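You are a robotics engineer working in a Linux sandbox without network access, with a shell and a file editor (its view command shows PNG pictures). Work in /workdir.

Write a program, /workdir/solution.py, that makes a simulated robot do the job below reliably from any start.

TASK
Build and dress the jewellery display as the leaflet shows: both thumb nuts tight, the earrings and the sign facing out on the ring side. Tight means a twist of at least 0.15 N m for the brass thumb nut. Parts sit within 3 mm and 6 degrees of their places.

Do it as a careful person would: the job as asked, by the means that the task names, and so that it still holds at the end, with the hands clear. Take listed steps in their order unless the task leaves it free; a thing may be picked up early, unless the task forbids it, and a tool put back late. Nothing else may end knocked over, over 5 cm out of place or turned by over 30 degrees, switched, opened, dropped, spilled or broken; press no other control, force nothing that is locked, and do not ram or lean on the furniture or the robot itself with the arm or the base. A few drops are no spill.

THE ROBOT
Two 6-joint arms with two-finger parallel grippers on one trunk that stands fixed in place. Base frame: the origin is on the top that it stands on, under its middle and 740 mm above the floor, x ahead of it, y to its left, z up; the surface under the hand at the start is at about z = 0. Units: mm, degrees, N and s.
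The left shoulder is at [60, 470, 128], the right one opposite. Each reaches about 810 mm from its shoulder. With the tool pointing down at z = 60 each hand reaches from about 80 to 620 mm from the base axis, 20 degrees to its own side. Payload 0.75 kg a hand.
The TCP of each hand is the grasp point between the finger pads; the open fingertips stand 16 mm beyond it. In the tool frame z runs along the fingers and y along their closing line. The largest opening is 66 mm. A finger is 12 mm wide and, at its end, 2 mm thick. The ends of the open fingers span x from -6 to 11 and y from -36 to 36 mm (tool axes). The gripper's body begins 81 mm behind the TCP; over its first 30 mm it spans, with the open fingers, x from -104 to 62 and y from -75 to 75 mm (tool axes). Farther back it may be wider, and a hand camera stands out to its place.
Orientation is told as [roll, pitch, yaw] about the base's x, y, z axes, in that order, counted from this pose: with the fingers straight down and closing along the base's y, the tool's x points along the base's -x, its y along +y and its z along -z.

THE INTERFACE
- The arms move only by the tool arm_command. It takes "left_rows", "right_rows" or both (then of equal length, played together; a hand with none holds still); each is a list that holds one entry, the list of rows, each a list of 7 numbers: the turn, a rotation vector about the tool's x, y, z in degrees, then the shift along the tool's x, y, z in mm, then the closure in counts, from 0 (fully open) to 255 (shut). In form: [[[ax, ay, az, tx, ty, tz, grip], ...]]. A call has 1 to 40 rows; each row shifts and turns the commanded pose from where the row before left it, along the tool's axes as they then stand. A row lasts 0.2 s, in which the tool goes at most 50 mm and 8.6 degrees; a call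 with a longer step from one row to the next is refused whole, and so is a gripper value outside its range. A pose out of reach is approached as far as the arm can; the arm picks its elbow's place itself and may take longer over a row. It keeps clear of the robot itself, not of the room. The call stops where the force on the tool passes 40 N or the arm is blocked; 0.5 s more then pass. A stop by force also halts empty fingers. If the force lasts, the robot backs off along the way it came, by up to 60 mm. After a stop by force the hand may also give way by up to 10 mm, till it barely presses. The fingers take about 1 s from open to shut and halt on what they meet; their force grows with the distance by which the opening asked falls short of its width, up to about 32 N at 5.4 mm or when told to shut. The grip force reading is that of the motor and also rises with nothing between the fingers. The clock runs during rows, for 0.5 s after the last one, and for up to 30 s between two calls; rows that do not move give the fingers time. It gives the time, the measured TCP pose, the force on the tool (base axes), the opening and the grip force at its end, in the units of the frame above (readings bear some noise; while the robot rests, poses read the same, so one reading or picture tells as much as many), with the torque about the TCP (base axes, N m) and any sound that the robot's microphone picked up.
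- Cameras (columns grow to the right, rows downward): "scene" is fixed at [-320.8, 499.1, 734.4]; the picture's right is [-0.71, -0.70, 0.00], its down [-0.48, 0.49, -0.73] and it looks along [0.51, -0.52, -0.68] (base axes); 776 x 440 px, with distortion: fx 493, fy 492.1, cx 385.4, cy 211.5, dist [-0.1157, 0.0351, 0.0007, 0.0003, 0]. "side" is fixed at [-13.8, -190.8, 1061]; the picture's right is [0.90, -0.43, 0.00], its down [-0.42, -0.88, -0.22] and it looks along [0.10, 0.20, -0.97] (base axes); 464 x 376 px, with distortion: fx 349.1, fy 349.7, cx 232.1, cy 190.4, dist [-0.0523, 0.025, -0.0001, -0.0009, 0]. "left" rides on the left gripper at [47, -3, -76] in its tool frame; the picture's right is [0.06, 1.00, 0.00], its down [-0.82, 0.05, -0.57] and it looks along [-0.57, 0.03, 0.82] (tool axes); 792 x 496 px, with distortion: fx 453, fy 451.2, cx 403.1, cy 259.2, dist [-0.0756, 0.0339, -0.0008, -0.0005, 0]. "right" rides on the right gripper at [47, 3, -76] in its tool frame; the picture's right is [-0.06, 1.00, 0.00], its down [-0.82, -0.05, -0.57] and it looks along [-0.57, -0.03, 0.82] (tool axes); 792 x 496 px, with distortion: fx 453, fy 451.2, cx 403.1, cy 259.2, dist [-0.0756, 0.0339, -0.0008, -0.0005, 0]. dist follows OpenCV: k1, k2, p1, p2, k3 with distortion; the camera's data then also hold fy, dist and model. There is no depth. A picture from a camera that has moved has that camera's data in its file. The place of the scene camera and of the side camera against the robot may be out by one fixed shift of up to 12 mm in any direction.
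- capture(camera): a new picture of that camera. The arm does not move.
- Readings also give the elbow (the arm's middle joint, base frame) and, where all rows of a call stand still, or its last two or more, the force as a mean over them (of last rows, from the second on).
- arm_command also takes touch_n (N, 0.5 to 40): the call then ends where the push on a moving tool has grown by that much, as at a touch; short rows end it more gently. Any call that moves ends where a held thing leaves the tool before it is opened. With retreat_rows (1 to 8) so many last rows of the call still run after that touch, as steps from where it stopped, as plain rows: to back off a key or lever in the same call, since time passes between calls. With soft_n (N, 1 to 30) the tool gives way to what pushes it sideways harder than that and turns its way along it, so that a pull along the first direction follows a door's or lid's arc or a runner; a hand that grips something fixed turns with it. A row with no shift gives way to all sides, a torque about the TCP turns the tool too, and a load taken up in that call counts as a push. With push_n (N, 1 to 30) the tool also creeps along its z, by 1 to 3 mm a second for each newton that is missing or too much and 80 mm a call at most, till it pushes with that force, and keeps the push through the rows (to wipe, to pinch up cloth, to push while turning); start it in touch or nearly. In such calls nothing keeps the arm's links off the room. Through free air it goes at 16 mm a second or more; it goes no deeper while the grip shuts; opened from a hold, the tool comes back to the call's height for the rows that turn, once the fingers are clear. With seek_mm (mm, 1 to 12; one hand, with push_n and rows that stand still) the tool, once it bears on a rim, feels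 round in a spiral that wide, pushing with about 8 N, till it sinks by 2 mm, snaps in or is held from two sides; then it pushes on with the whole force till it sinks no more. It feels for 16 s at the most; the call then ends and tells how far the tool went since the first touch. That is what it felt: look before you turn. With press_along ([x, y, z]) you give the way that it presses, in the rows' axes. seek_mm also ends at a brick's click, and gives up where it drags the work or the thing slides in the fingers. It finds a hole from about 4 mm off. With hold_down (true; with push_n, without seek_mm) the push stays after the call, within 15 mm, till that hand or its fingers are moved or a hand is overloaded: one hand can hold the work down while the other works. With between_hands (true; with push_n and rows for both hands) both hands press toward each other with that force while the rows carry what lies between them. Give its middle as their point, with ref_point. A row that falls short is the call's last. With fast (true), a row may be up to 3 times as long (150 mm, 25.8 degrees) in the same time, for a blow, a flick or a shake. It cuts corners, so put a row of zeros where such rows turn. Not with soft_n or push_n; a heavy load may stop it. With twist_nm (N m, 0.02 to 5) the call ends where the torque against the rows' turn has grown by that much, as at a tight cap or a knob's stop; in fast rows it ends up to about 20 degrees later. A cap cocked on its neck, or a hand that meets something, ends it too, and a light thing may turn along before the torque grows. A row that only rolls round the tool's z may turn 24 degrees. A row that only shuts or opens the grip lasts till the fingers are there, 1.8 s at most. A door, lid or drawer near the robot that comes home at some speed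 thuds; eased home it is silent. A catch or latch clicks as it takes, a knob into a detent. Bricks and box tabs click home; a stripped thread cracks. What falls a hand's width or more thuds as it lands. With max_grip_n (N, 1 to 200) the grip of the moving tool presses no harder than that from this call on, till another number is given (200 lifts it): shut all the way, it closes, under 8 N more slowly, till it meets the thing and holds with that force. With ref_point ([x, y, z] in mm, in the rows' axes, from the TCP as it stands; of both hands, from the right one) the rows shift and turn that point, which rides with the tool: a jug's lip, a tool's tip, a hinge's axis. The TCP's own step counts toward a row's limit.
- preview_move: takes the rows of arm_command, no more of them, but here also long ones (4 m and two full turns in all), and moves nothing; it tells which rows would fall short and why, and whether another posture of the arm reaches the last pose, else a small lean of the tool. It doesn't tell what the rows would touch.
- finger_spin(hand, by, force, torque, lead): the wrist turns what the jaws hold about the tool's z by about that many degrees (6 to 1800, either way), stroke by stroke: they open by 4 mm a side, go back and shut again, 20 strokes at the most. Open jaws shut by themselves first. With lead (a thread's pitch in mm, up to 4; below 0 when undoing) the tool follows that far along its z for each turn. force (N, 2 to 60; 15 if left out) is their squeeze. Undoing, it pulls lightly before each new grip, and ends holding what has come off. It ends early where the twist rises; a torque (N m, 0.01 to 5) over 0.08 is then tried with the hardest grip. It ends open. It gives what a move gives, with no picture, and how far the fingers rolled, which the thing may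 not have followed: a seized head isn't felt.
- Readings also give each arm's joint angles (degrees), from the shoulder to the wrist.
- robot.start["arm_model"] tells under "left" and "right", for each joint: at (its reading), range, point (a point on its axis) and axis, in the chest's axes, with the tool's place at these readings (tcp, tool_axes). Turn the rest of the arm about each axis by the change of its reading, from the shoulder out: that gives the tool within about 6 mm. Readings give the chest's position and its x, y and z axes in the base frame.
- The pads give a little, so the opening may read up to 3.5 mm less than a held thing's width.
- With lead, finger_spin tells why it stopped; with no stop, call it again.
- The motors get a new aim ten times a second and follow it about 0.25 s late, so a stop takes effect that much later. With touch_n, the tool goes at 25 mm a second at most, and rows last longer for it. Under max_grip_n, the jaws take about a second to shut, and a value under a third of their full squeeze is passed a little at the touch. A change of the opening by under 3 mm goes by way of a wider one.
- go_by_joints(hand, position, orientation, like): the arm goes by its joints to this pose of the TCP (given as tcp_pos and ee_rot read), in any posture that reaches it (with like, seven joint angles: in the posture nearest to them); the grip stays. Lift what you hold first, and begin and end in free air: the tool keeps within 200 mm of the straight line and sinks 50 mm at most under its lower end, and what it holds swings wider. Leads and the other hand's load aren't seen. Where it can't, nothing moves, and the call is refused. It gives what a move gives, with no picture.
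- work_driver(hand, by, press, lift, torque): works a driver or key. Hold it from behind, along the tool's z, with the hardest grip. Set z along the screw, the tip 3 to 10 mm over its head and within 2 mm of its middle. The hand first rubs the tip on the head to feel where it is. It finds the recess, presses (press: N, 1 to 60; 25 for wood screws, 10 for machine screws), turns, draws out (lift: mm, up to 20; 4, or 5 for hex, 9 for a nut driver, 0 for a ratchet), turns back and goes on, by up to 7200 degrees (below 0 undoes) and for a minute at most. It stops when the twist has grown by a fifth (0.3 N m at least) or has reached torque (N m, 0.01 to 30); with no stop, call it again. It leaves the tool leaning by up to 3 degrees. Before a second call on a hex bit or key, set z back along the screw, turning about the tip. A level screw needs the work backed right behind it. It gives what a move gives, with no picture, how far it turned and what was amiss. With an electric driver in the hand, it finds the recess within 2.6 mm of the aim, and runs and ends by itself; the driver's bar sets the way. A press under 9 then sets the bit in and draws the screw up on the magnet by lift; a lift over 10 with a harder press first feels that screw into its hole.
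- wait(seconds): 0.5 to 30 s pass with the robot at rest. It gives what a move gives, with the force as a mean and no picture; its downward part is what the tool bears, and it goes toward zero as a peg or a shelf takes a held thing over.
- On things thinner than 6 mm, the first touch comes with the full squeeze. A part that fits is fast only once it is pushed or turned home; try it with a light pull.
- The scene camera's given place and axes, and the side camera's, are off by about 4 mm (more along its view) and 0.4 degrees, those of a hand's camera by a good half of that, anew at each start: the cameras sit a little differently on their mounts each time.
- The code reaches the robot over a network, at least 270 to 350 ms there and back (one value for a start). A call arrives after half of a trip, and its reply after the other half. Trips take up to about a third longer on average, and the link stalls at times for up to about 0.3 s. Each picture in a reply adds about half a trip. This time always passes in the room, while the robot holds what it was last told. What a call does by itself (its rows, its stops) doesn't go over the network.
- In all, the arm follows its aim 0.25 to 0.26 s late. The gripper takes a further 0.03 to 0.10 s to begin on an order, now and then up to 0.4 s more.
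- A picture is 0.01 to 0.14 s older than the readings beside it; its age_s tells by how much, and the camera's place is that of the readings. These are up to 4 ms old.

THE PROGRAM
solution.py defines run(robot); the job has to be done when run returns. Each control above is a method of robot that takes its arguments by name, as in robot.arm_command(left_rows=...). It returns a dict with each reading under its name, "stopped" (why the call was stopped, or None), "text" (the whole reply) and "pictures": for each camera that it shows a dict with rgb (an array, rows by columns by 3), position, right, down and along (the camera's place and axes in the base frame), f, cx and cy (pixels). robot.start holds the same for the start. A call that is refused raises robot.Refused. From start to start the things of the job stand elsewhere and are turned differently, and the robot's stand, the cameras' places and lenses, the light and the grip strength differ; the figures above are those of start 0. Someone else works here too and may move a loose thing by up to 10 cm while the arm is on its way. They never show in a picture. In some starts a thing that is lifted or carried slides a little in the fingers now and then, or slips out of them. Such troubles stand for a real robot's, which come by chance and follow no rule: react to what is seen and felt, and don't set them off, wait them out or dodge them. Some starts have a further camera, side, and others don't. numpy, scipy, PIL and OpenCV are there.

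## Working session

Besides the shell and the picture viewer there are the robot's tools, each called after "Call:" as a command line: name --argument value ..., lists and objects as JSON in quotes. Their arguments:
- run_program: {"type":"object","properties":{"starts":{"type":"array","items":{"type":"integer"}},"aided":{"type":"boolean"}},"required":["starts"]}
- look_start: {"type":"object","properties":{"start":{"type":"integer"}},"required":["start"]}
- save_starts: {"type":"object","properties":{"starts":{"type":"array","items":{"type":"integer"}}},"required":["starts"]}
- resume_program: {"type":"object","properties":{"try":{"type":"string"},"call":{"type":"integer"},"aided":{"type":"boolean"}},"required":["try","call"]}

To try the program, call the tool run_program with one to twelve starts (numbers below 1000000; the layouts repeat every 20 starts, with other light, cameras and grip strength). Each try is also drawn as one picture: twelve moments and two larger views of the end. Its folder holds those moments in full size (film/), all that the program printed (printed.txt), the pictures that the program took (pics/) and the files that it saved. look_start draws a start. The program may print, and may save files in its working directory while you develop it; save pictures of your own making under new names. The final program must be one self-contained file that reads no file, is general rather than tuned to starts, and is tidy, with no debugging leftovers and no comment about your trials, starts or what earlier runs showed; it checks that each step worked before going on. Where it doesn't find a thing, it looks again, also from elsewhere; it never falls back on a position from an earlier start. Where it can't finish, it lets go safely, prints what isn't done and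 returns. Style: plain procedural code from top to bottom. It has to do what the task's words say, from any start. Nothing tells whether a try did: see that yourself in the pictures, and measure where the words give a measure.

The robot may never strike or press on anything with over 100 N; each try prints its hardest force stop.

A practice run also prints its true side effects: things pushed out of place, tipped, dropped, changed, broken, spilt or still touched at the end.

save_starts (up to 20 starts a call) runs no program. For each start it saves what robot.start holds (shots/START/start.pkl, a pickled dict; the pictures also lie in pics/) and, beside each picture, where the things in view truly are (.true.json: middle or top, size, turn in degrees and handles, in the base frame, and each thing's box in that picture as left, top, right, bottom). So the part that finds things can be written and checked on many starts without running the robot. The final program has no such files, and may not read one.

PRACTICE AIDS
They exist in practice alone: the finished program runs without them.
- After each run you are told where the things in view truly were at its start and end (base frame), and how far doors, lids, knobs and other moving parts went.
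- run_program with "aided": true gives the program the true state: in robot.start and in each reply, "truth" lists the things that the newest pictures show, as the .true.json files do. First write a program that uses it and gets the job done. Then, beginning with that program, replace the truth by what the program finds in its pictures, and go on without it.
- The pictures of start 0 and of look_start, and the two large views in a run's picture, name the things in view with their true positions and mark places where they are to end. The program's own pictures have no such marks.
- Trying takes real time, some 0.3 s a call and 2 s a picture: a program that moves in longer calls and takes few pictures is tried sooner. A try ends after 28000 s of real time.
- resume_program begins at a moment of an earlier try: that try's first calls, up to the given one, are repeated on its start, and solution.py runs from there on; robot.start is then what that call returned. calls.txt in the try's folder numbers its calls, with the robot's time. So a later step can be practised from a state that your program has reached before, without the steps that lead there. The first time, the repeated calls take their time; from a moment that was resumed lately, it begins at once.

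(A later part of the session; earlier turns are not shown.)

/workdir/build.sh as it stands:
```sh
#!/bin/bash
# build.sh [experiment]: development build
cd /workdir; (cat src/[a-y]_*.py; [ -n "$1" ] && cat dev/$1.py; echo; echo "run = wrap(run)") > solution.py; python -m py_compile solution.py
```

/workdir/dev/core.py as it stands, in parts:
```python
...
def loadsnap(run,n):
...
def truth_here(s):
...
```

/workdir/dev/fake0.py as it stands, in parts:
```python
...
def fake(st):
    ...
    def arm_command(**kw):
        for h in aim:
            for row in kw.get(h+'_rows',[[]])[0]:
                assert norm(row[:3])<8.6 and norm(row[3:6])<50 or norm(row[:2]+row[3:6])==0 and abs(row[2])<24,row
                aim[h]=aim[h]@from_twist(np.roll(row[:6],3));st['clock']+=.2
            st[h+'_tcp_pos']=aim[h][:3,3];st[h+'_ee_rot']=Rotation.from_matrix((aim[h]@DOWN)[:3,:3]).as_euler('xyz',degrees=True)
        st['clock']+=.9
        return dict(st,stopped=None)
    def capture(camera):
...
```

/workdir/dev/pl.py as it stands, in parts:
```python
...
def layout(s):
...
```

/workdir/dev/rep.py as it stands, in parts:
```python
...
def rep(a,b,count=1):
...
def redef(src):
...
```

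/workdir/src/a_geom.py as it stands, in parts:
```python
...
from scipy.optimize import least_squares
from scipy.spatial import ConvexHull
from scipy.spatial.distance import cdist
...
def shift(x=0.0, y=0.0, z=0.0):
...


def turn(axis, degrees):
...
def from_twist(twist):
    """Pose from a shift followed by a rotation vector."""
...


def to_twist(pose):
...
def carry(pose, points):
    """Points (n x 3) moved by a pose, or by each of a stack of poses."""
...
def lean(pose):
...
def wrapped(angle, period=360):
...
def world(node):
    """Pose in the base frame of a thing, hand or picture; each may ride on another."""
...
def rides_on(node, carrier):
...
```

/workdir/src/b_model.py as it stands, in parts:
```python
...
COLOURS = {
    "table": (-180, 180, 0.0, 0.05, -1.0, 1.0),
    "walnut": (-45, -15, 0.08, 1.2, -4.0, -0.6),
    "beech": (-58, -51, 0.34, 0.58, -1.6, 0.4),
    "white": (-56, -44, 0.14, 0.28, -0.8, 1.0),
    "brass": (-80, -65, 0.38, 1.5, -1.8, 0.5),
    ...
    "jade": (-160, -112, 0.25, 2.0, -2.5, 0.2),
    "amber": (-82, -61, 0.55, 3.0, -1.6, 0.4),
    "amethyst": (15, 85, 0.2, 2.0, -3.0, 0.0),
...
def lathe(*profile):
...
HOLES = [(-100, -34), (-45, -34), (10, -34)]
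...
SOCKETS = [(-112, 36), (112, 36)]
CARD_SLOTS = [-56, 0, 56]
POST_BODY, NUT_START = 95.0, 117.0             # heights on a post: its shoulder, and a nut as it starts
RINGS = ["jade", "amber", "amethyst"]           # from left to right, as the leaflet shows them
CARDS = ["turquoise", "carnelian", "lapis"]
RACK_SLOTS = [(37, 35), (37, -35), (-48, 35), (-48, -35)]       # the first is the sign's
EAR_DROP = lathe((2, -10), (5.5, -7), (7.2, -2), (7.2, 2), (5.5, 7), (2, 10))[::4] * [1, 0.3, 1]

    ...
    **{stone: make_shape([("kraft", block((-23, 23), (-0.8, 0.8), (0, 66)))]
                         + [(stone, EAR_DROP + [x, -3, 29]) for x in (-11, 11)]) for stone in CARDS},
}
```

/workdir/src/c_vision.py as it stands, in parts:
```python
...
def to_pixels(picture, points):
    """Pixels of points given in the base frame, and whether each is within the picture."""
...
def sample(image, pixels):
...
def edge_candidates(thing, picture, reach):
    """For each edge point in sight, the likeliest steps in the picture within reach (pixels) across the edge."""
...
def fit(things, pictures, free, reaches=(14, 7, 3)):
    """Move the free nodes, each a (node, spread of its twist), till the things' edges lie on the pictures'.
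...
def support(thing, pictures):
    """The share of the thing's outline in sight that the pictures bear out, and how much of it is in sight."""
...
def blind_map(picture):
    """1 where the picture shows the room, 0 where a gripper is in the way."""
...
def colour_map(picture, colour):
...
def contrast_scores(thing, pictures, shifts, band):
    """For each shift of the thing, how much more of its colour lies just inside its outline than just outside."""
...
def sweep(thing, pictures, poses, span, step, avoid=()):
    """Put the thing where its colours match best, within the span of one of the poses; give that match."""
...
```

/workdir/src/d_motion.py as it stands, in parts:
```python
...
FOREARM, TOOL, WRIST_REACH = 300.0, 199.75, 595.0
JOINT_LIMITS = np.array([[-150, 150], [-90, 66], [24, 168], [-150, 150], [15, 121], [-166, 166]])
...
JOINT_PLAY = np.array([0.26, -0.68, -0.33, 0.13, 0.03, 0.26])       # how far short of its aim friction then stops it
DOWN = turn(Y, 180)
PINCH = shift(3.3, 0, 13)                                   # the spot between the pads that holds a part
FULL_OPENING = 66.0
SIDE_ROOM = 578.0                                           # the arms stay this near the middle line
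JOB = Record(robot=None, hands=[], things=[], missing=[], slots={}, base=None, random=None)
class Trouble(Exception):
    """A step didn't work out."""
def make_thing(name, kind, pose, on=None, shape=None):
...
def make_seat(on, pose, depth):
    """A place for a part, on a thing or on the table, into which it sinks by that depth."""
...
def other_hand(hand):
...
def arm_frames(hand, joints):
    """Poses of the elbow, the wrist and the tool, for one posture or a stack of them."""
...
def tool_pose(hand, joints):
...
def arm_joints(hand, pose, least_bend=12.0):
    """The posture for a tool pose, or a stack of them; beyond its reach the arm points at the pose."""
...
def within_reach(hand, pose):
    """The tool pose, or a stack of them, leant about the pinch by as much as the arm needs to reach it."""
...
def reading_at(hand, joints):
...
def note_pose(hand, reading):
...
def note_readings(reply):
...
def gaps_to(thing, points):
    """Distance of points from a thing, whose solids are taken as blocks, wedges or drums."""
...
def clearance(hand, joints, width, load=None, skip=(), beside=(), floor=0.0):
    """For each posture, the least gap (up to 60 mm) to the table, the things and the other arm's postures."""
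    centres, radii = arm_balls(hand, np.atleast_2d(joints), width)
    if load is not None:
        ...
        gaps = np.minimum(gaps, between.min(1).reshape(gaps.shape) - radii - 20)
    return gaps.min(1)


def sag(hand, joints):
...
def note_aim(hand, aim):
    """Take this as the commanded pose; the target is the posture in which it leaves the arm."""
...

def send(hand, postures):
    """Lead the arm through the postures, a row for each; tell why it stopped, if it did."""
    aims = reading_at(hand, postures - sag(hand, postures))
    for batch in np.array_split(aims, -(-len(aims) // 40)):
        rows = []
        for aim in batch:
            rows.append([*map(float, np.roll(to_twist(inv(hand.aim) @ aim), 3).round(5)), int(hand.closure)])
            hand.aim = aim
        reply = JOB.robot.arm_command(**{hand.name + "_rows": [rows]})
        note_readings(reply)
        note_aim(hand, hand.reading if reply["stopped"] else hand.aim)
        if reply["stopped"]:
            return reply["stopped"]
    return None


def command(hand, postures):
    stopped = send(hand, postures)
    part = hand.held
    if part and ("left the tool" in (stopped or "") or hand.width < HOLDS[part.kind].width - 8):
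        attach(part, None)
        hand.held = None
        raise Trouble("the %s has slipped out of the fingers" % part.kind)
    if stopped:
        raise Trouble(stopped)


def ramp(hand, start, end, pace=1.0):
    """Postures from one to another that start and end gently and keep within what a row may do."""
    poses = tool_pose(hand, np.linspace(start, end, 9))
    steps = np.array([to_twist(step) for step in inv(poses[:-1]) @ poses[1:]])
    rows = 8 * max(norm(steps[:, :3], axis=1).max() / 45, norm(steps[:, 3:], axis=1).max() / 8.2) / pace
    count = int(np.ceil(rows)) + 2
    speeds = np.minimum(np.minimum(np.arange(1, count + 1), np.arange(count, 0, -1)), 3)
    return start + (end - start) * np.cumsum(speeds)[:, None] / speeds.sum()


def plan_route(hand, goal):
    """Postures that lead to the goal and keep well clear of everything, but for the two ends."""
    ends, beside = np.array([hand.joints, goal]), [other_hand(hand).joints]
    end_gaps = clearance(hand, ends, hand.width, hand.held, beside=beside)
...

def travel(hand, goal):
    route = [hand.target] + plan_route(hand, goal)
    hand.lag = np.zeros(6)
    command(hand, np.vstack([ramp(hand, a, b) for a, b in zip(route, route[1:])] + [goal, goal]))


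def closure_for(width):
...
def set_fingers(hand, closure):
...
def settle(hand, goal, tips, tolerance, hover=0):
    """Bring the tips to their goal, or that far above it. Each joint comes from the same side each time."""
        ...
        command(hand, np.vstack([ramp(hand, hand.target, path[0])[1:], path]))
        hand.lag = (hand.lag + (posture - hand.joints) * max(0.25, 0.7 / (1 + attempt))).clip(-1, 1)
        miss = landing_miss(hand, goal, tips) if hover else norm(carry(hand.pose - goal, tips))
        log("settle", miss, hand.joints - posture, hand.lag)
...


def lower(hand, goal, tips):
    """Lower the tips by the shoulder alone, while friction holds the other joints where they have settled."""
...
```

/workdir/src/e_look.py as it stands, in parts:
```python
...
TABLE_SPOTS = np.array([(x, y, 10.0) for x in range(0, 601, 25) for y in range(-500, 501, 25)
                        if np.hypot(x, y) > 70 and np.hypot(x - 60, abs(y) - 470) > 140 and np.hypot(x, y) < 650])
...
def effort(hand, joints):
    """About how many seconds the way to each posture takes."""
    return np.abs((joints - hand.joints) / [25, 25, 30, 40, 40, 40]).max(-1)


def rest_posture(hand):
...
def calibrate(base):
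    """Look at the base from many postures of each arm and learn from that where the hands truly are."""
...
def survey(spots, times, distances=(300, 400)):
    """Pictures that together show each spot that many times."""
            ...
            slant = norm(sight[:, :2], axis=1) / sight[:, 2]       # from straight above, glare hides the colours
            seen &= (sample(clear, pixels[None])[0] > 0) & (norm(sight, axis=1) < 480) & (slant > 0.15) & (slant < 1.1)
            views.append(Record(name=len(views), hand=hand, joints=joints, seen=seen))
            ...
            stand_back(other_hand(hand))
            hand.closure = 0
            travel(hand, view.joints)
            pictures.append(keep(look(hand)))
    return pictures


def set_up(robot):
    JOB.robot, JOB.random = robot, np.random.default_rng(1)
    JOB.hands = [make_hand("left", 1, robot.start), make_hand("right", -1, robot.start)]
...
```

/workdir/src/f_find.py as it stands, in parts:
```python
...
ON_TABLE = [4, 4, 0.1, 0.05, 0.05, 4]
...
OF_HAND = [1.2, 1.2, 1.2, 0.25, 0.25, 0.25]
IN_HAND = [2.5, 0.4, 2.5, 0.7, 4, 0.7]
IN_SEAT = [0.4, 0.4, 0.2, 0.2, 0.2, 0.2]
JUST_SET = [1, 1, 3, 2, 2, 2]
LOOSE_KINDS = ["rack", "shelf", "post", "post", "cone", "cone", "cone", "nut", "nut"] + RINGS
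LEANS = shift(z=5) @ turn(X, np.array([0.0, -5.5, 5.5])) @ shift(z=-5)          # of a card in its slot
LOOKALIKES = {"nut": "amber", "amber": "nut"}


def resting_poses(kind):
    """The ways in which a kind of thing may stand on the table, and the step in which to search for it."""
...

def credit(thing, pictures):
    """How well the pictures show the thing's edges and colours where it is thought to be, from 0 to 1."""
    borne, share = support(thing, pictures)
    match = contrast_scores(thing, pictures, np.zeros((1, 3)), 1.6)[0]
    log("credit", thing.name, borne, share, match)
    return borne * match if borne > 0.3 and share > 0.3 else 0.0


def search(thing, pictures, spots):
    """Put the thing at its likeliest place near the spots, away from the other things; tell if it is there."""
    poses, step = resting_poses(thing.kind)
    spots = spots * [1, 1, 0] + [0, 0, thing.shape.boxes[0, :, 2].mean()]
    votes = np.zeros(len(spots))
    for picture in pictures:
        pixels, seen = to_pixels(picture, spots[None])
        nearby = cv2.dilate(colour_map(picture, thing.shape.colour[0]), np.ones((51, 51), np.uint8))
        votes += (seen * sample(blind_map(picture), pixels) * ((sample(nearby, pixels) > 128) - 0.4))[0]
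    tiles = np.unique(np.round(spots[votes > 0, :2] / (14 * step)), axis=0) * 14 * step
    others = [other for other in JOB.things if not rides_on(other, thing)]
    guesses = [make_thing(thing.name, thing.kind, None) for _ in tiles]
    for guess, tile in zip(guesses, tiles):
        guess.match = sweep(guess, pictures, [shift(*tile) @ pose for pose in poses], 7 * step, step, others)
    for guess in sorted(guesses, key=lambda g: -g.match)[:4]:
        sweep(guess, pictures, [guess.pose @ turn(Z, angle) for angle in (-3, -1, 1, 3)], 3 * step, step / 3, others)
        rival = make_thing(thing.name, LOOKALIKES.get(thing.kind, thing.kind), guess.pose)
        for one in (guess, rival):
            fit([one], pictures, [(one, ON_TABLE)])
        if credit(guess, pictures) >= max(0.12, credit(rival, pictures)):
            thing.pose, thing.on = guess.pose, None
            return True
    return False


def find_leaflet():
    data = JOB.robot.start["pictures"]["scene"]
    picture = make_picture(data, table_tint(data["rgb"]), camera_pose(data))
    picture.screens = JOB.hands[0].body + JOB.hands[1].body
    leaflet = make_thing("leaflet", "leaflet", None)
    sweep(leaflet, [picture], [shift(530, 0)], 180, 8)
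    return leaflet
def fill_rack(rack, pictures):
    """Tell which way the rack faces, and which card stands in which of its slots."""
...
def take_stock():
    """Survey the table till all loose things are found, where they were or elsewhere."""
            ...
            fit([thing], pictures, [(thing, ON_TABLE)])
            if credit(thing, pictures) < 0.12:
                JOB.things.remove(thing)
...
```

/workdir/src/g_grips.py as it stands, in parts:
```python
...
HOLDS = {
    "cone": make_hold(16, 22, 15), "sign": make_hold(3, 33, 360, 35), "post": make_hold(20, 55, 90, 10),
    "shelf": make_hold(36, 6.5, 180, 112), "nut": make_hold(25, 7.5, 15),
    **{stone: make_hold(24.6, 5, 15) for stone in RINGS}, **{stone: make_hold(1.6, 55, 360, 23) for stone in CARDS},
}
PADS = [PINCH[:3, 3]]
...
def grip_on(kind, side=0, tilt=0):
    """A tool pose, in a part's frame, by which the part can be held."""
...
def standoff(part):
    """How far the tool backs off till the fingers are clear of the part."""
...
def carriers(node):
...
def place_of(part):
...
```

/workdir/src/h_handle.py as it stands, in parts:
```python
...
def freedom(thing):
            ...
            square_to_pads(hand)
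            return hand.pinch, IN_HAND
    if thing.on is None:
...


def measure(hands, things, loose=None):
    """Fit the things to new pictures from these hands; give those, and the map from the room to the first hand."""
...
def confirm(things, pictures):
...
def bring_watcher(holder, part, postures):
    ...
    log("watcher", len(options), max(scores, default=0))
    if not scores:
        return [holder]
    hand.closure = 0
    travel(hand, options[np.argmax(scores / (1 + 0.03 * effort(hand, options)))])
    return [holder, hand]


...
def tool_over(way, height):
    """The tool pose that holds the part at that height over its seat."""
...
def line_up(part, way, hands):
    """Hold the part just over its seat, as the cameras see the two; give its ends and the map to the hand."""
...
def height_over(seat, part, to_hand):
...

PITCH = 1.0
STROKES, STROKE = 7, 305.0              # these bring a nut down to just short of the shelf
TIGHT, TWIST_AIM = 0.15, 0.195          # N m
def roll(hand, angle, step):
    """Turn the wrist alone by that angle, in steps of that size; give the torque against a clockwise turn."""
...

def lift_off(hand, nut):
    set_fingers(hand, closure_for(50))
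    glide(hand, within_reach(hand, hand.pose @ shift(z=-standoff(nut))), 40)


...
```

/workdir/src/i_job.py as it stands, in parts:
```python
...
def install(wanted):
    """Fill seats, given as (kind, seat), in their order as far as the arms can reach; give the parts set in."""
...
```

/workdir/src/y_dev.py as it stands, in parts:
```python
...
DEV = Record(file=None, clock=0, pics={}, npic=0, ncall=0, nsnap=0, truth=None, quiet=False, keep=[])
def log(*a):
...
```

View /workdir/v/a.png

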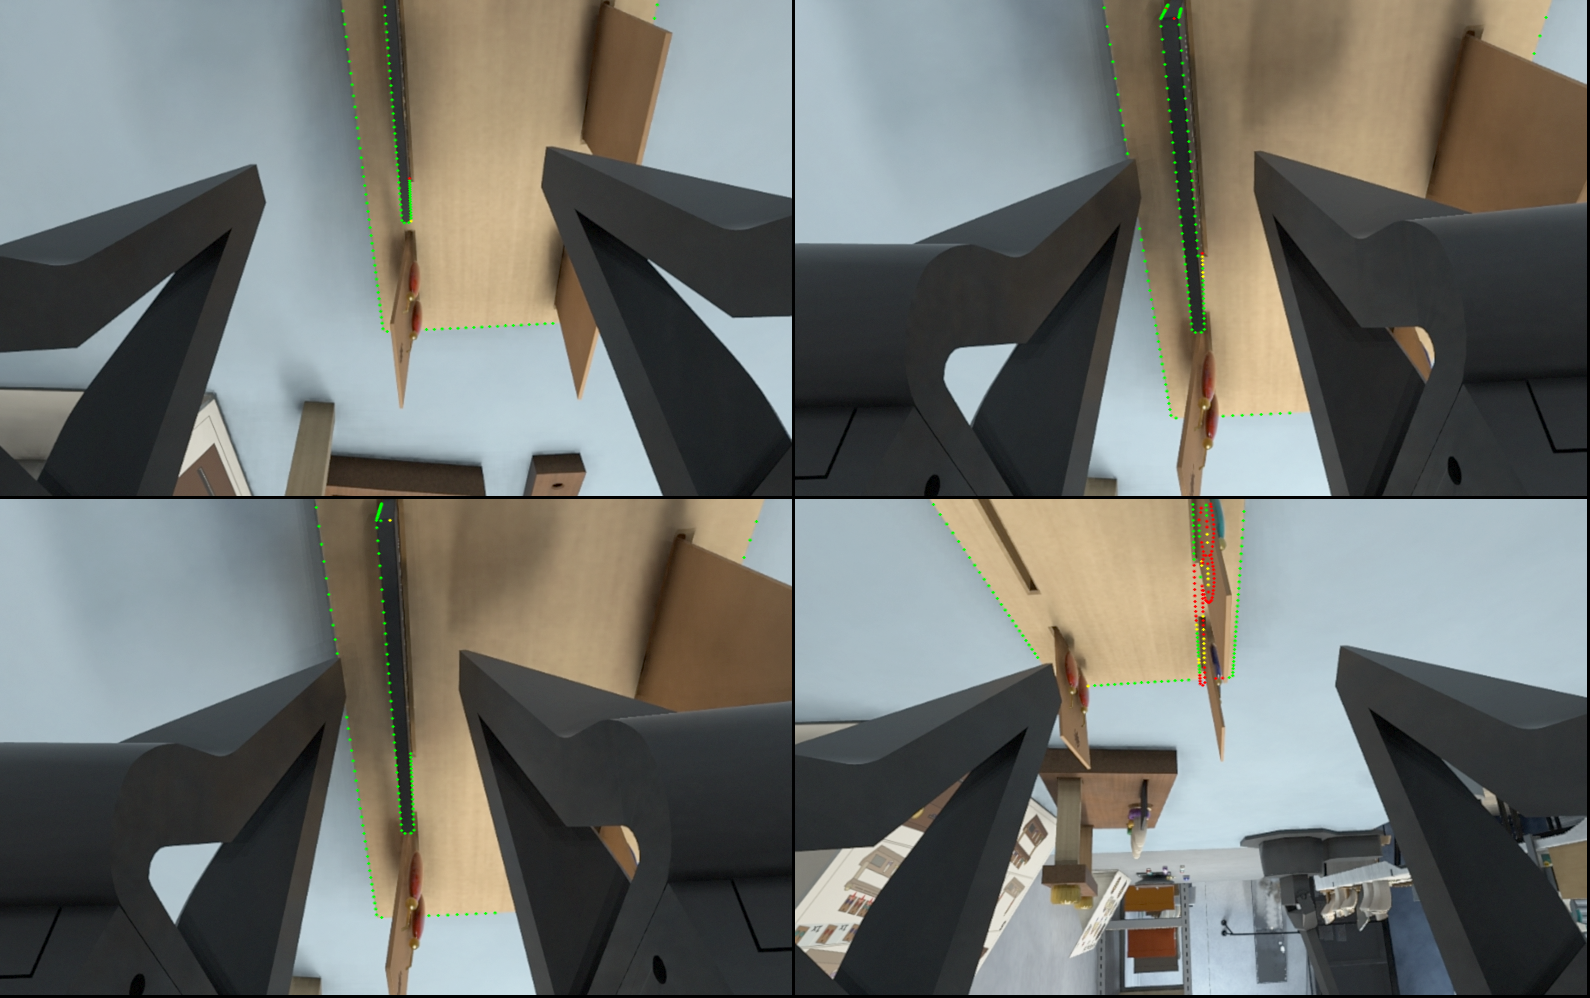

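```bash
cd /workdir/dev; python - <<'E'
from rep import *
rep("from scipy.spatial import ConvexHull","from scipy.sparse.csgraph import dijkstra\nfrom scipy.spatial import ConvexHull")
rep('''EAR_DROP = lathe((2, -10), (5.5, -7), (7.2, -2), (7.2, 2), (5.5, 7), (2, 10))[::4] * [1, 0.3, 1]''',
    '''EAR_DROP = lathe((1.8, -9.6), (5.1, -7), (7, -2.5), (7, 2.5), (5.1, 7), (1.8, 9.6))[::4] * [1, 0.3, 1]''')
rep("EAR_DROP + [x, -3, 29]","EAR_DROP + [x, -2.8, 26.2]")
rep('"amber": (-82, -61, 0.55, 3.0, -1.6, 0.4)','"amber": (-85, -52, 0.25, 3.0, -2.0, 0.6)')
rep('''DOWN = turn(Y, 180)''','''JOINT_RATES = np.array([25, 25, 30, 40, 40, 40])            # about how far each joint gets in a second
DOWN = turn(Y, 180)''')
rep("/ [25, 25, 30, 40, 40, 40])","/ JOINT_RATES)")
rep('''    return gaps.min(1)
''','''    overhead = norm((arm_frames(hand, joints)[1][..., :3, 3] - hand.shoulder)[..., :2], axis=-1)
    return np.minimum(gaps.min(1), overhead - 90)       # over its shoulder, the wrist can't be steered
''')
rep(".clip(-1, 1)\n        miss",".clip(-1.5, 1.5)\n        miss")
redef('''
def send(hand, postures):
    """Lead the arm through the postures, a row for each; tell why it stopped, if it did."""
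    aims = reading_at(hand, postures - sag(hand, postures))
    for batch in np.array_split(aims, -(-len(aims) // 40)):
        rows = []
        for aim in batch:
            step = np.round(to_twist(inv(hand.aim) @ aim) * ROW_GRAIN) / ROW_GRAIN
            rows.append([*map(float, np.roll(step, 3)), int(hand.closure)])
            hand.aim = hand.aim @ from_twist(step)
        reply = JOB.robot.arm_command(**{hand.name + "_rows": [rows]})
        stopped = reply["stopped"] or ("out of reach" if "out of reach" in reply["text"] else None)
        note_readings(reply)
        note_aim(hand, hand.reading if stopped else hand.aim)
        if stopped:
            return stopped
    return None


def plan_route(hand, goal):
    """Postures that lead to the goal and keep well clear of everything, but for the two ends."""
    ends, beside = np.array([hand.joints, goal]), [other_hand(hand).joints]
    end_gaps = clearance(hand, ends, hand.width, hand.held, beside=beside)

    def shortfall(postures):
        away = cdist(tool_pose(hand, postures)[:, :3, 3], tool_pose(hand, ends)[:, :3, 3])
        wanted = (end_gaps - 0.2 * np.abs(end_gaps) - 1 + 0.25 * (away - 30).clip(min=0)).min(1).clip(max=25)
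        return (wanted - clearance(hand, postures, hand.width, hand.held, beside=beside)).clip(min=0)

    raised = arm_joints(hand, shift(z=[[30], [60], [95], [135], [190], [250]]) @ tool_pose(hand, ends), 20)
    scattered = np.linspace(*ends, 70) + JOB.random.normal([0, -15, 0, 0, 0, 0], [15, 15, 20, 15, 15, 30], (70, 6))
    stops = np.vstack([*(ends + wrapped(raised - ends)), scattered]).clip(*JOINT_LIMITS.T)
    stops = np.vstack([ends, stops[shortfall(stops) < 6]])
    costs, shortfalls = cdist(stops / JOINT_RATES, stops / JOINT_RATES) + 0.6, {}
    while True:
        route, previous = [1], dijkstra(costs, indices=0, return_predecessors=True)[1]
        while route[0] != 0:
            route.insert(0, previous[route[0]])
        legs = list(zip(route, route[1:]))
        if all(leg in shortfalls for leg in legs):
            break
        for a, b in set(legs) - set(shortfalls):
            count = int(np.abs((stops[b] - stops[a]) * [10, 10, 7, 5, 5, 2.5]).max() / 20) + 3
            shortfalls[a, b] = shortfall(np.linspace(stops[a], stops[b], count)).max()
            costs[a, b] += 2 * shortfalls[a, b]
    if max(shortfalls[leg] for leg in legs) > 1 or len(shortfalls) > 100: log("route", len(legs), len(shortfalls), [shortfalls[leg] for leg in legs], end_gaps)
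    if max(shortfalls[leg] for leg in legs) > 10:
        raise Trouble("no clear way for the %s arm" % hand.name)
    return list(stops[route[1:]])


def glide(hand, goal, speed, wiggle=0.0):
    """Lead the tool along a straight line, with each joint's aim ahead by what its friction takes.

    With a wiggle, the wrist stirs the fingertips in a spiral that grows to that radius.
    """
    start = tool_pose(hand, hand.joints)
    twist = to_twist(inv(start) @ goal)
    count = int(max(norm(twist[:3]) / (0.2 * speed), norm(twist[3:]) / 3)) + 1
    path = arm_joints(hand, np.array([start @ from_twist(twist * min(1, (k + 1) / count)) for k in range(count + 1)]))
    path += np.abs(JOINT_PLAY) * np.tanh((path[-1] - hand.joints) / 0.5)
    spiral = np.degrees(wiggle / TOOL) * np.linspace(0.2, 1, count) * np.exp(1.1j * np.arange(count))
    path[:-1, 3:5] += np.c_[spiral.real / np.sin(np.radians(hand.joints[4])), spiral.imag]
    command(hand, path)


def stand_back(hand):
    """Take a hand to its place of rest; if the other is in its way and free, that one goes first."""
    if effort(hand, rest_posture(hand)) > 0.2:
        try:
            travel(hand, rest_posture(hand))
        except Trouble:
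            if other_hand(hand).held:
                raise
            travel(other_hand(hand), rest_posture(other_hand(hand)))
            travel(hand, rest_posture(hand))
''')
rep('''FULL_OPENING = 66.0''','''ROW_GRAIN = np.repeat([10, 100], 3)                         # the robot rounds a row to so many steps a unit
FULL_OPENING = 66.0''')
rep('''LOOKALIKES = {"nut": "amber", "amber": "nut"}
''','''ENOUGH_CREDIT = 0.15
''')
rep("IN_HAND = [2.5, 0.4, 2.5, 0.7, 4, 0.7]","IN_HAND = [2.5, 0.4, 2.5, 0.7, 4, 0.7]\nFLAT_IN_HAND = [2.5, 0.02, 2.5, 0.1, 4, 0.1]")
rep("return hand.pinch, IN_HAND","return hand.pinch, FLAT_IN_HAND if thing.kind in CARDS else IN_HAND")
rep("(slant > 0.15)","(slant > 0.25)")
redef('''
def credit(thing, pictures):
    """How well the two best pictures show the thing's edges and colours where it is thought to be, from 0 to 1."""
    scores, hollow = [0.0], []
    for picture in pictures:
        if edge_candidates(thing, picture, 3).share > 0.4:
            seen = make_thing(thing.name, thing.kind, world(thing))
            fit([seen], [picture], [(seen, OF_HAND)], (6, 3))
            scores.append(support(seen, [picture])[0] * contrast_scores(seen, [picture], np.zeros((1, 3)), 1.6)[0])
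            middle = to_pixels(picture, carry(seen.pose, [[seen.shape.middle]]))[0]
            hollow.append(sample(colour_map(picture, list(COLOURS).index("table")), middle)[0, 0] > 128)
    log("credit", thing.name, world(thing)[:2, 3], sorted(scores), np.mean(hollow) if hollow else -1)
    if not hollow or (np.mean(hollow) > 0.4) != (thing.kind in RINGS and thing.on is None):
        return 0.0
    return np.mean(sorted(scores)[-2:])


def search(thing, pictures, spots):
    """Put the thing at its likeliest place near the spots, away from the other things; tell if it is there."""
    poses, step = resting_poses(thing.kind)
    spots = spots * [1, 1, 0] + [0, 0, thing.shape.boxes[0, :, 2].mean()]
    votes = np.zeros(len(spots))
    for picture in pictures:
        pixels, seen = to_pixels(picture, spots[None])
        nearby = cv2.dilate(colour_map(picture, thing.shape.colour[0]), np.ones((51, 51), np.uint8))
        votes += (seen * sample(blind_map(picture), pixels) * ((sample(nearby, pixels) > 128) - 0.4))[0]
    tiles = np.unique(np.round(spots[votes > 0, :2] / (14 * step)), axis=0) * 14 * step
    others = [other for other in JOB.things if not rides_on(other, thing)]
    guesses = [make_thing(thing.name, thing.kind, None) for _ in tiles]
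    for guess, tile in zip(guesses, tiles):
        guess.match = sweep(guess, pictures, [shift(*tile) @ pose for pose in poses], 7 * step, step, others)
    for guess in sorted(guesses, key=lambda g: -g.match)[:8]:
        sweep(guess, pictures, [guess.pose @ turn(Z, angle) for angle in (-3, -1, 1, 3)], 3 * step, step / 3, others)
        fit([guess], pictures, [(guess, ON_TABLE)])
        if credit(guess, pictures) > ENOUGH_CREDIT:
            thing.pose, thing.on = guess.pose, None
            return True
    return False
''')
rep("if credit(thing, pictures) < 0.12:","if credit(thing, pictures) < ENOUGH_CREDIT:")
E
sed -i 's/return dict(st,stopped=None)/return dict(st,stopped=None,text="")/' fake0.py
cat > t12.py <<'E'
from core import *
DEV.quiet=True
_credit=credit
def credit(t,P):
    v=_credit(t,P);o.append('%s%.0f'%(t.kind[:3],100*v));return v
for run in sys.argv[1:]:
    s=int(run.split('start')[1]);P=loadsnap(run,1)[0];T=truth_here(s);o=[];t0=time.time()
    JOB.things=[t for t in JOB.things if t.kind not in LOOSE_KINDS+CARDS+['sign']];JOB.slots={}
    for k,kind in enumerate(LOOSE_KINDS):
        t=make_thing(kind+str(k),kind,None)
        if search(t,P,TABLE_SPOTS):
            JOB.things.append(t)
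            if kind=='rack': fill_rack(t,P)
        else: o.append('MISSING')
    err=[(round(min(norm((world(t)-u.pose)[:2,3]) for t in JOB.things if t.kind==u.kind),1),u.kind) for u in T if any(t.kind==u.kind for t in JOB.things)]
    print(s,' '.join(o),'worst %s %s'%max(err),'%.0fs'%(time.time()-t0),flush=True)
E
(python t12.py 017_start{0,1,2,4,5} > /tmp/a.txt 2>&1 &  python t12.py 017_start{6,7,10,14}; wait; cat /tmp/a.txt)
```

```text
6  worst 2.8 cone 37s
7  worst 3.4 turquoise 43s
10  worst 3.0 turquoise 38s
14  worst 6.0 lapis 40s
0  worst 2.5 nut 41s
1  worst 6.2 amethyst 38s
2  worst 2.7 turquoise 41s
4  worst 2.1 turquoise 32s
5  worst 2.1 carnelian 36s
```

```bash
cd /workdir/dev; sed -i 's/^for run in sys.argv/import core;core.credit=credit\nfor run in sys.argv/' t12.py
python - <<'E'
s=open('t12.py').read()
s=s.replace("    err=[","    o.append('| false:')\n    for kind in ['post','cone','nut']+RINGS:\n        n=len(o);search(make_thing('x',kind,None),P,TABLE_SPOTS);o[n:]=[max(o[n:],key=lambda v:int(v[3:]),default='-')]\n    err=[")
open('t12.py','w').write(s)
E
(python t12.py 017_start{0,1,2,4,5} > /tmp/a.txt 2>&1 &  python t12.py 017_start{6,7,10,14}; wait; cat /tmp/a.txt)
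```

```text
6 rac64 she72 pos46 pos42 con47 con49 con46 nut48 nut29 jad73 amb68 ame73 | false: pos22 con45 nut0 jad1 amb7 ame1 worst 2.8 cone 43s
7 rac55 she71 pos46 pos46 con38 con47 con41 nut37 nut48 jad65 amb48 ame66 | false: pos23 con4 nut0 jad1 amb5 ame1 worst 3.4 turquoise 49s
10 rac45 she70 pos47 pos47 con49 con52 con49 nut41 nut47 jad73 amb69 ame73 | false: pos10 con13 nut0 jad1 amb1 ame3 worst 3.0 turquoise 47s
14 rac54 she75 pos53 pos50 con49 con47 con47 nut47 nut43 jad73 amb71 ame65 | false: pos13 con21 nut3 jad3 amb6 ame63 worst 6.0 lapis 60s
0 rac50 she67 pos50 pos35 con53 con58 con56 nut47 nut39 jad62 amb68 ame67 | false: pos35 con2 nut7 jad1 amb8 ame1 worst 2.5 nut 49s
1 rac60 she65 pos46 pos34 con37 con31 con37 nut48 nut40 jad60 amb43 ame66 | false: pos0 con6 nut5 jad1 amb6 ame1 worst 6.2 amethyst 43s
2 rac56 she70 pos41 pos39 con52 con44 con47 nut51 nut47 jad69 amb65 ame72 | false: pos20 con44 nut52 jad1 amb5 ame3 worst 2.7 turquoise 47s
4 rac59 she73 pos57 pos56 con48 con38 con54 nut50 nut37 jad70 amb68 ame72 | false: pos17 con6 nut51 jad2 amb2 ame2 worst 2.1 turquoise 50s
5 rac58 she72 pos61 pos46 con56 con52 con54 nut44 nut48 jad74 amb65 ame71 | false: pos59 con6 nut5 jad3 amb4 ame1 worst 2.1 carnelian 59s
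```

```bash
cd /workdir/dev; python - <<'E'
from rep import *
rep('''        if credit(guess, pictures) > ENOUGH_CREDIT:
''','''        middle = carry(guess.pose, [guess.shape.middle * [1, 1, 0.2]])
        if min(gaps_to(other, middle)[0] for other in others) > 5 and credit(guess, pictures) > ENOUGH_CREDIT:
''')
rep("ENOUGH_CREDIT = 0.15","ENOUGH_CREDIT = 0.25")
redef('''
def relax(hand, weight=0.6):
    """Aim the arm at where it is, so that it bears down with only that share of its friction."""
    command(hand, ramp(hand, hand.target, hand.joints - JOINT_PLAY * [0, weight, 0, 0, 0, 0]))


def sight_grip(hand, part, grip):
    """Look at a part, or for an edge-on card at its slot; give the tool pose at which this hand has that grip on it."""
    things = carriers(part) if part.kind in CARDS and part.on else [part, *carriers(part)]
    pictures, to_hand = measure([hand], things)
    confirm(things[:1], pictures)
    note_pose(hand, hand.reading)
    return to_hand @ world(place_of(part)) @ grip


def nut_grip(hand, nut, off_axis):
    """The grip from above for the start of a stroke, with the nut that far from the wrist's axis."""
    grip = shift(z=3) @ grip_on("nut") @ shift(PINCH[0, 3] - off_axis)
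    return turn(Z, arm_joints(hand, within_reach(hand, world(nut.on) @ grip))[5] + STROKE / 2) @ grip


def come_down_on(hand, nut):
    grip = nut_grip(hand, nut, 0)
    hand.closure = closure_for(NUT_OPENING)
    travel(hand, arm_joints(hand, within_reach(hand, world(nut.on) @ grip @ shift(z=-standoff(nut)))))
    glide(hand, within_reach(hand, sight_grip(hand, nut, grip) @ shift(z=-12)), 30)


def lift_off(hand, height):
    set_fingers(hand, closure_for(NUT_OPENING))
    glide(hand, within_reach(hand, hand.pose @ shift(z=-height)), 40)


def grip_anew(hand, nut, off_axis):
    """Open the fingers, turn the wrist back, centre the fingers on the nut and shut them."""
    if hand.width < HOLDS["nut"].width - 3:
        lift_off(hand, standoff(nut))
        come_down_on(hand, nut)
    elif hand.closure == 255:
        lift_off(hand, 12)
        roll(hand, -STROKE / 2 - hand.target[5], 23)
    goal = within_reach(hand, sight_grip(hand, nut, nut_grip(hand, nut, off_axis)))
    glide(hand, goal, 20)
    log("at nut", to_twist(inv(goal) @ hand.pose), 180 - lean(goal))
    if np.abs(carry(inv(goal) @ hand.pose, PADS) - PADS).max() > 1.8:
        settle(hand, goal, PADS, 1.3)
    set_fingers(hand, 255)
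    relax(hand, 0)
''')
rep("    lift_off(hand, nut)\n","    lift_off(hand, standoff(nut))\n")
rep("PITCH = 1.0\n","PITCH, NUT_OPENING = 1.0, 46.0\n")
rep('''    if not scores:
        return [holder]
    hand.closure = 0
    travel(hand, options[np.argmax(scores / (1 + 0.03 * effort(hand, options)))])
    return [holder, hand]
''','''    hand.closure = 0
    for joints in options[np.argsort(-np.array(scores) / (1 + 0.03 * effort(hand, options)))[:4]]:
        route = plan_route(hand, joints, 3)
        if route:
            follow(hand, route)
            return [holder, hand]
    return [holder]
''')
rep('''def plan_route(hand, goal):
    """Postures that lead to the goal and keep well clear of everything, but for the two ends."""''','''def plan_route(hand, goal, leeway):
    """Postures that lead to the goal and keep well clear of everything but at the two ends; None if there are none."""''')
rep('''    if max(shortfalls[leg] for leg in legs) > 10:
        raise Trouble("no clear way for the %s arm" % hand.name)
    return list(stops[route[1:]])
''','''    return list(stops[route[1:]]) if max(shortfalls[leg] for leg in legs) < leeway else None
''')
rep('''def travel(hand, goal):
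    route = [hand.target] + plan_route(hand, goal)
    hand.lag = np.zeros(6)
    command(hand, np.vstack([ramp(hand, a, b) for a, b in zip(route, route[1:])] + [goal, goal]))
''','''def follow(hand, route):
    hand.lag = np.zeros(6)
    command(hand, np.vstack([ramp(hand, a, b) for a, b in zip([hand.target] + route, route)] + 2 * route[-1:]))


def travel(hand, goal):
    route = plan_route(hand, goal, 10) or plan_route(hand, goal, 15)
    if route is None:
        raise Trouble("no clear way for the %s arm" % hand.name)
    follow(hand, route)
''')
E
cat > x7.py <<'E'
_press = press_home
DONE = set()
def press_home(part, way, hands):
    hand, seat = way.hand, way.seat
    kind = "card" if part.kind in CARDS else part.kind
    if kind not in DONE and kind != "shelf" and seat.on and rides_on(seat, JOB.base):
        DONE.add(kind); true = seat.pose; rng = np.random.default_rng(DEV.ncall)
        for k in range(12):
            r, a = rng.uniform(0, 2.4), rng.uniform(0, 6.28)
            seat.pose = true @ shift(r * np.cos(a), r * np.sin(a))
            ends, to_hand = line_up(part, way, hands)
            m = k % 3; H = []
            if m == 0:
                lower(hand, to_hand @ tool_over(way, seat.depth - 4), ends)
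                glide(hand, to_hand @ tool_over(way, seat.depth - 9), 15)
                H.append(height_over(seat, part, to_hand) - seat.depth)
                if H[0] > -4: glide(hand, to_hand @ tool_over(way, seat.depth - 8), 1.2, 4)
            else:
                lower(hand, to_hand @ tool_over(way, seat.depth - 0.5), ends)
                H.append(height_over(seat, part, to_hand) - seat.depth)
                glide(hand, to_hand @ tool_over(way, seat.depth - 8), *((2, 2.5) if m == 1 else (1.2, 5)))
            H.append(height_over(seat, part, to_hand) - seat.depth)
            log("TRIAL", kind, m, r, np.degrees(a), H, hand.force)
            glide(hand, shift(z=8 - H[-1]) @ hand.pose, 15)
        seat.pose = true
    _press(part, way, hands)
def run(robot):
    set_up(robot)
    base = JOB.base = make_thing("base", "base", shift(360, 0))
    leaflet = find_leaflet()
    JOB.things.append(leaflet)
    calibrate(base)
    JOB.things.append(base)
    JOB.missing = [make_thing("%s %d" % (kind, k), kind, None) for k, kind in enumerate(LOOSE_KINDS)]
    pictures = take_stock()
    fit([leaflet], pictures, [(leaflet, [10, 10, 0.1, 0.1, 0.1, 2])], (24, 10, 3))
    install([("cone", make_seat(base, shift(*HOLES[1], 19), 7))])
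    install([("post", make_seat(base, shift(*at, 10), 16)) for at in SOCKETS])
    shelf, = install([("shelf", make_seat(base, shift(0, SOCKETS[0][1], 10 + POST_BODY), 24))])
    slots = [make_seat(shelf, shift(x, 0, 6), 10) for x in CARD_SLOTS]
    for stone in CARDS:
        JOB.slots[stone] += slots
    install(list(zip(CARDS, slots))[:1])
E
cat > t11.py <<'E'
from core import *
for run,n in (('017_start14',42),):
    loadsnap(run,n);h=JOB.hands[1]
    for k in range(3):
        t0=time.time();print(plan_route(h,rest_posture(h),10),time.time()-t0)
from pl import *
for s in (3,7):
    t0=time.time();r=layout(s);DEV.quiet=False;survey(TABLE_SPOTS,2);print(r.st['clock'],time.time()-t0)
E
python t11.py; cd ..; ./build.sh x7
```

```text
   0.0 c0 p0 route 3 165 [4.69 1.96 0.  ] [18.72 48.05]
[array([ 86.69,  -7.62, 118.12, -44.24,  52.2 ,   9.94]), array([  5.  ,  -9.48,  66.78,   0.  , 112.7 ,   0.  ]), array([  5., -15.,  85.,   0., 100.,   0.])] 1.0449864864349365
   0.0 c0 p0 route 4 186 [0.   6.1  4.68 0.  ] [18.72 48.05]
[array([ 88.43,  -2.06, 107.34, -34.25,  42.67,  65.85]), array([ 88.43,  -3.99,  96.96, -28.44,  53.21,  57.24]), array([ 38.52,  -7.42,  45.62, -11.32,  70.39,  44.36]), array([  5., -15.,  85.,   0., 100.,   0.])] 1.1348683834075928
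   0.0 c0 p0 route 3 191 [0.   7.94 4.68] [18.72 48.05]
[array([ 88.43,  -2.06, 107.34, -34.25,  42.67,  65.85]), array([ 88.43,  -3.88,  89.19, -26.12,  60.02,  53.03]), array([  5., -15.,  85.,   0., 100.,   0.])] 1.2056121826171875
   0.0 c0 p0 survey 18 [793  31]
69.40000000000032 0.9168314933776855
   0.0 c0 p0 survey 18 [793  31]
67.40000000000029 0.8696765899658203
```

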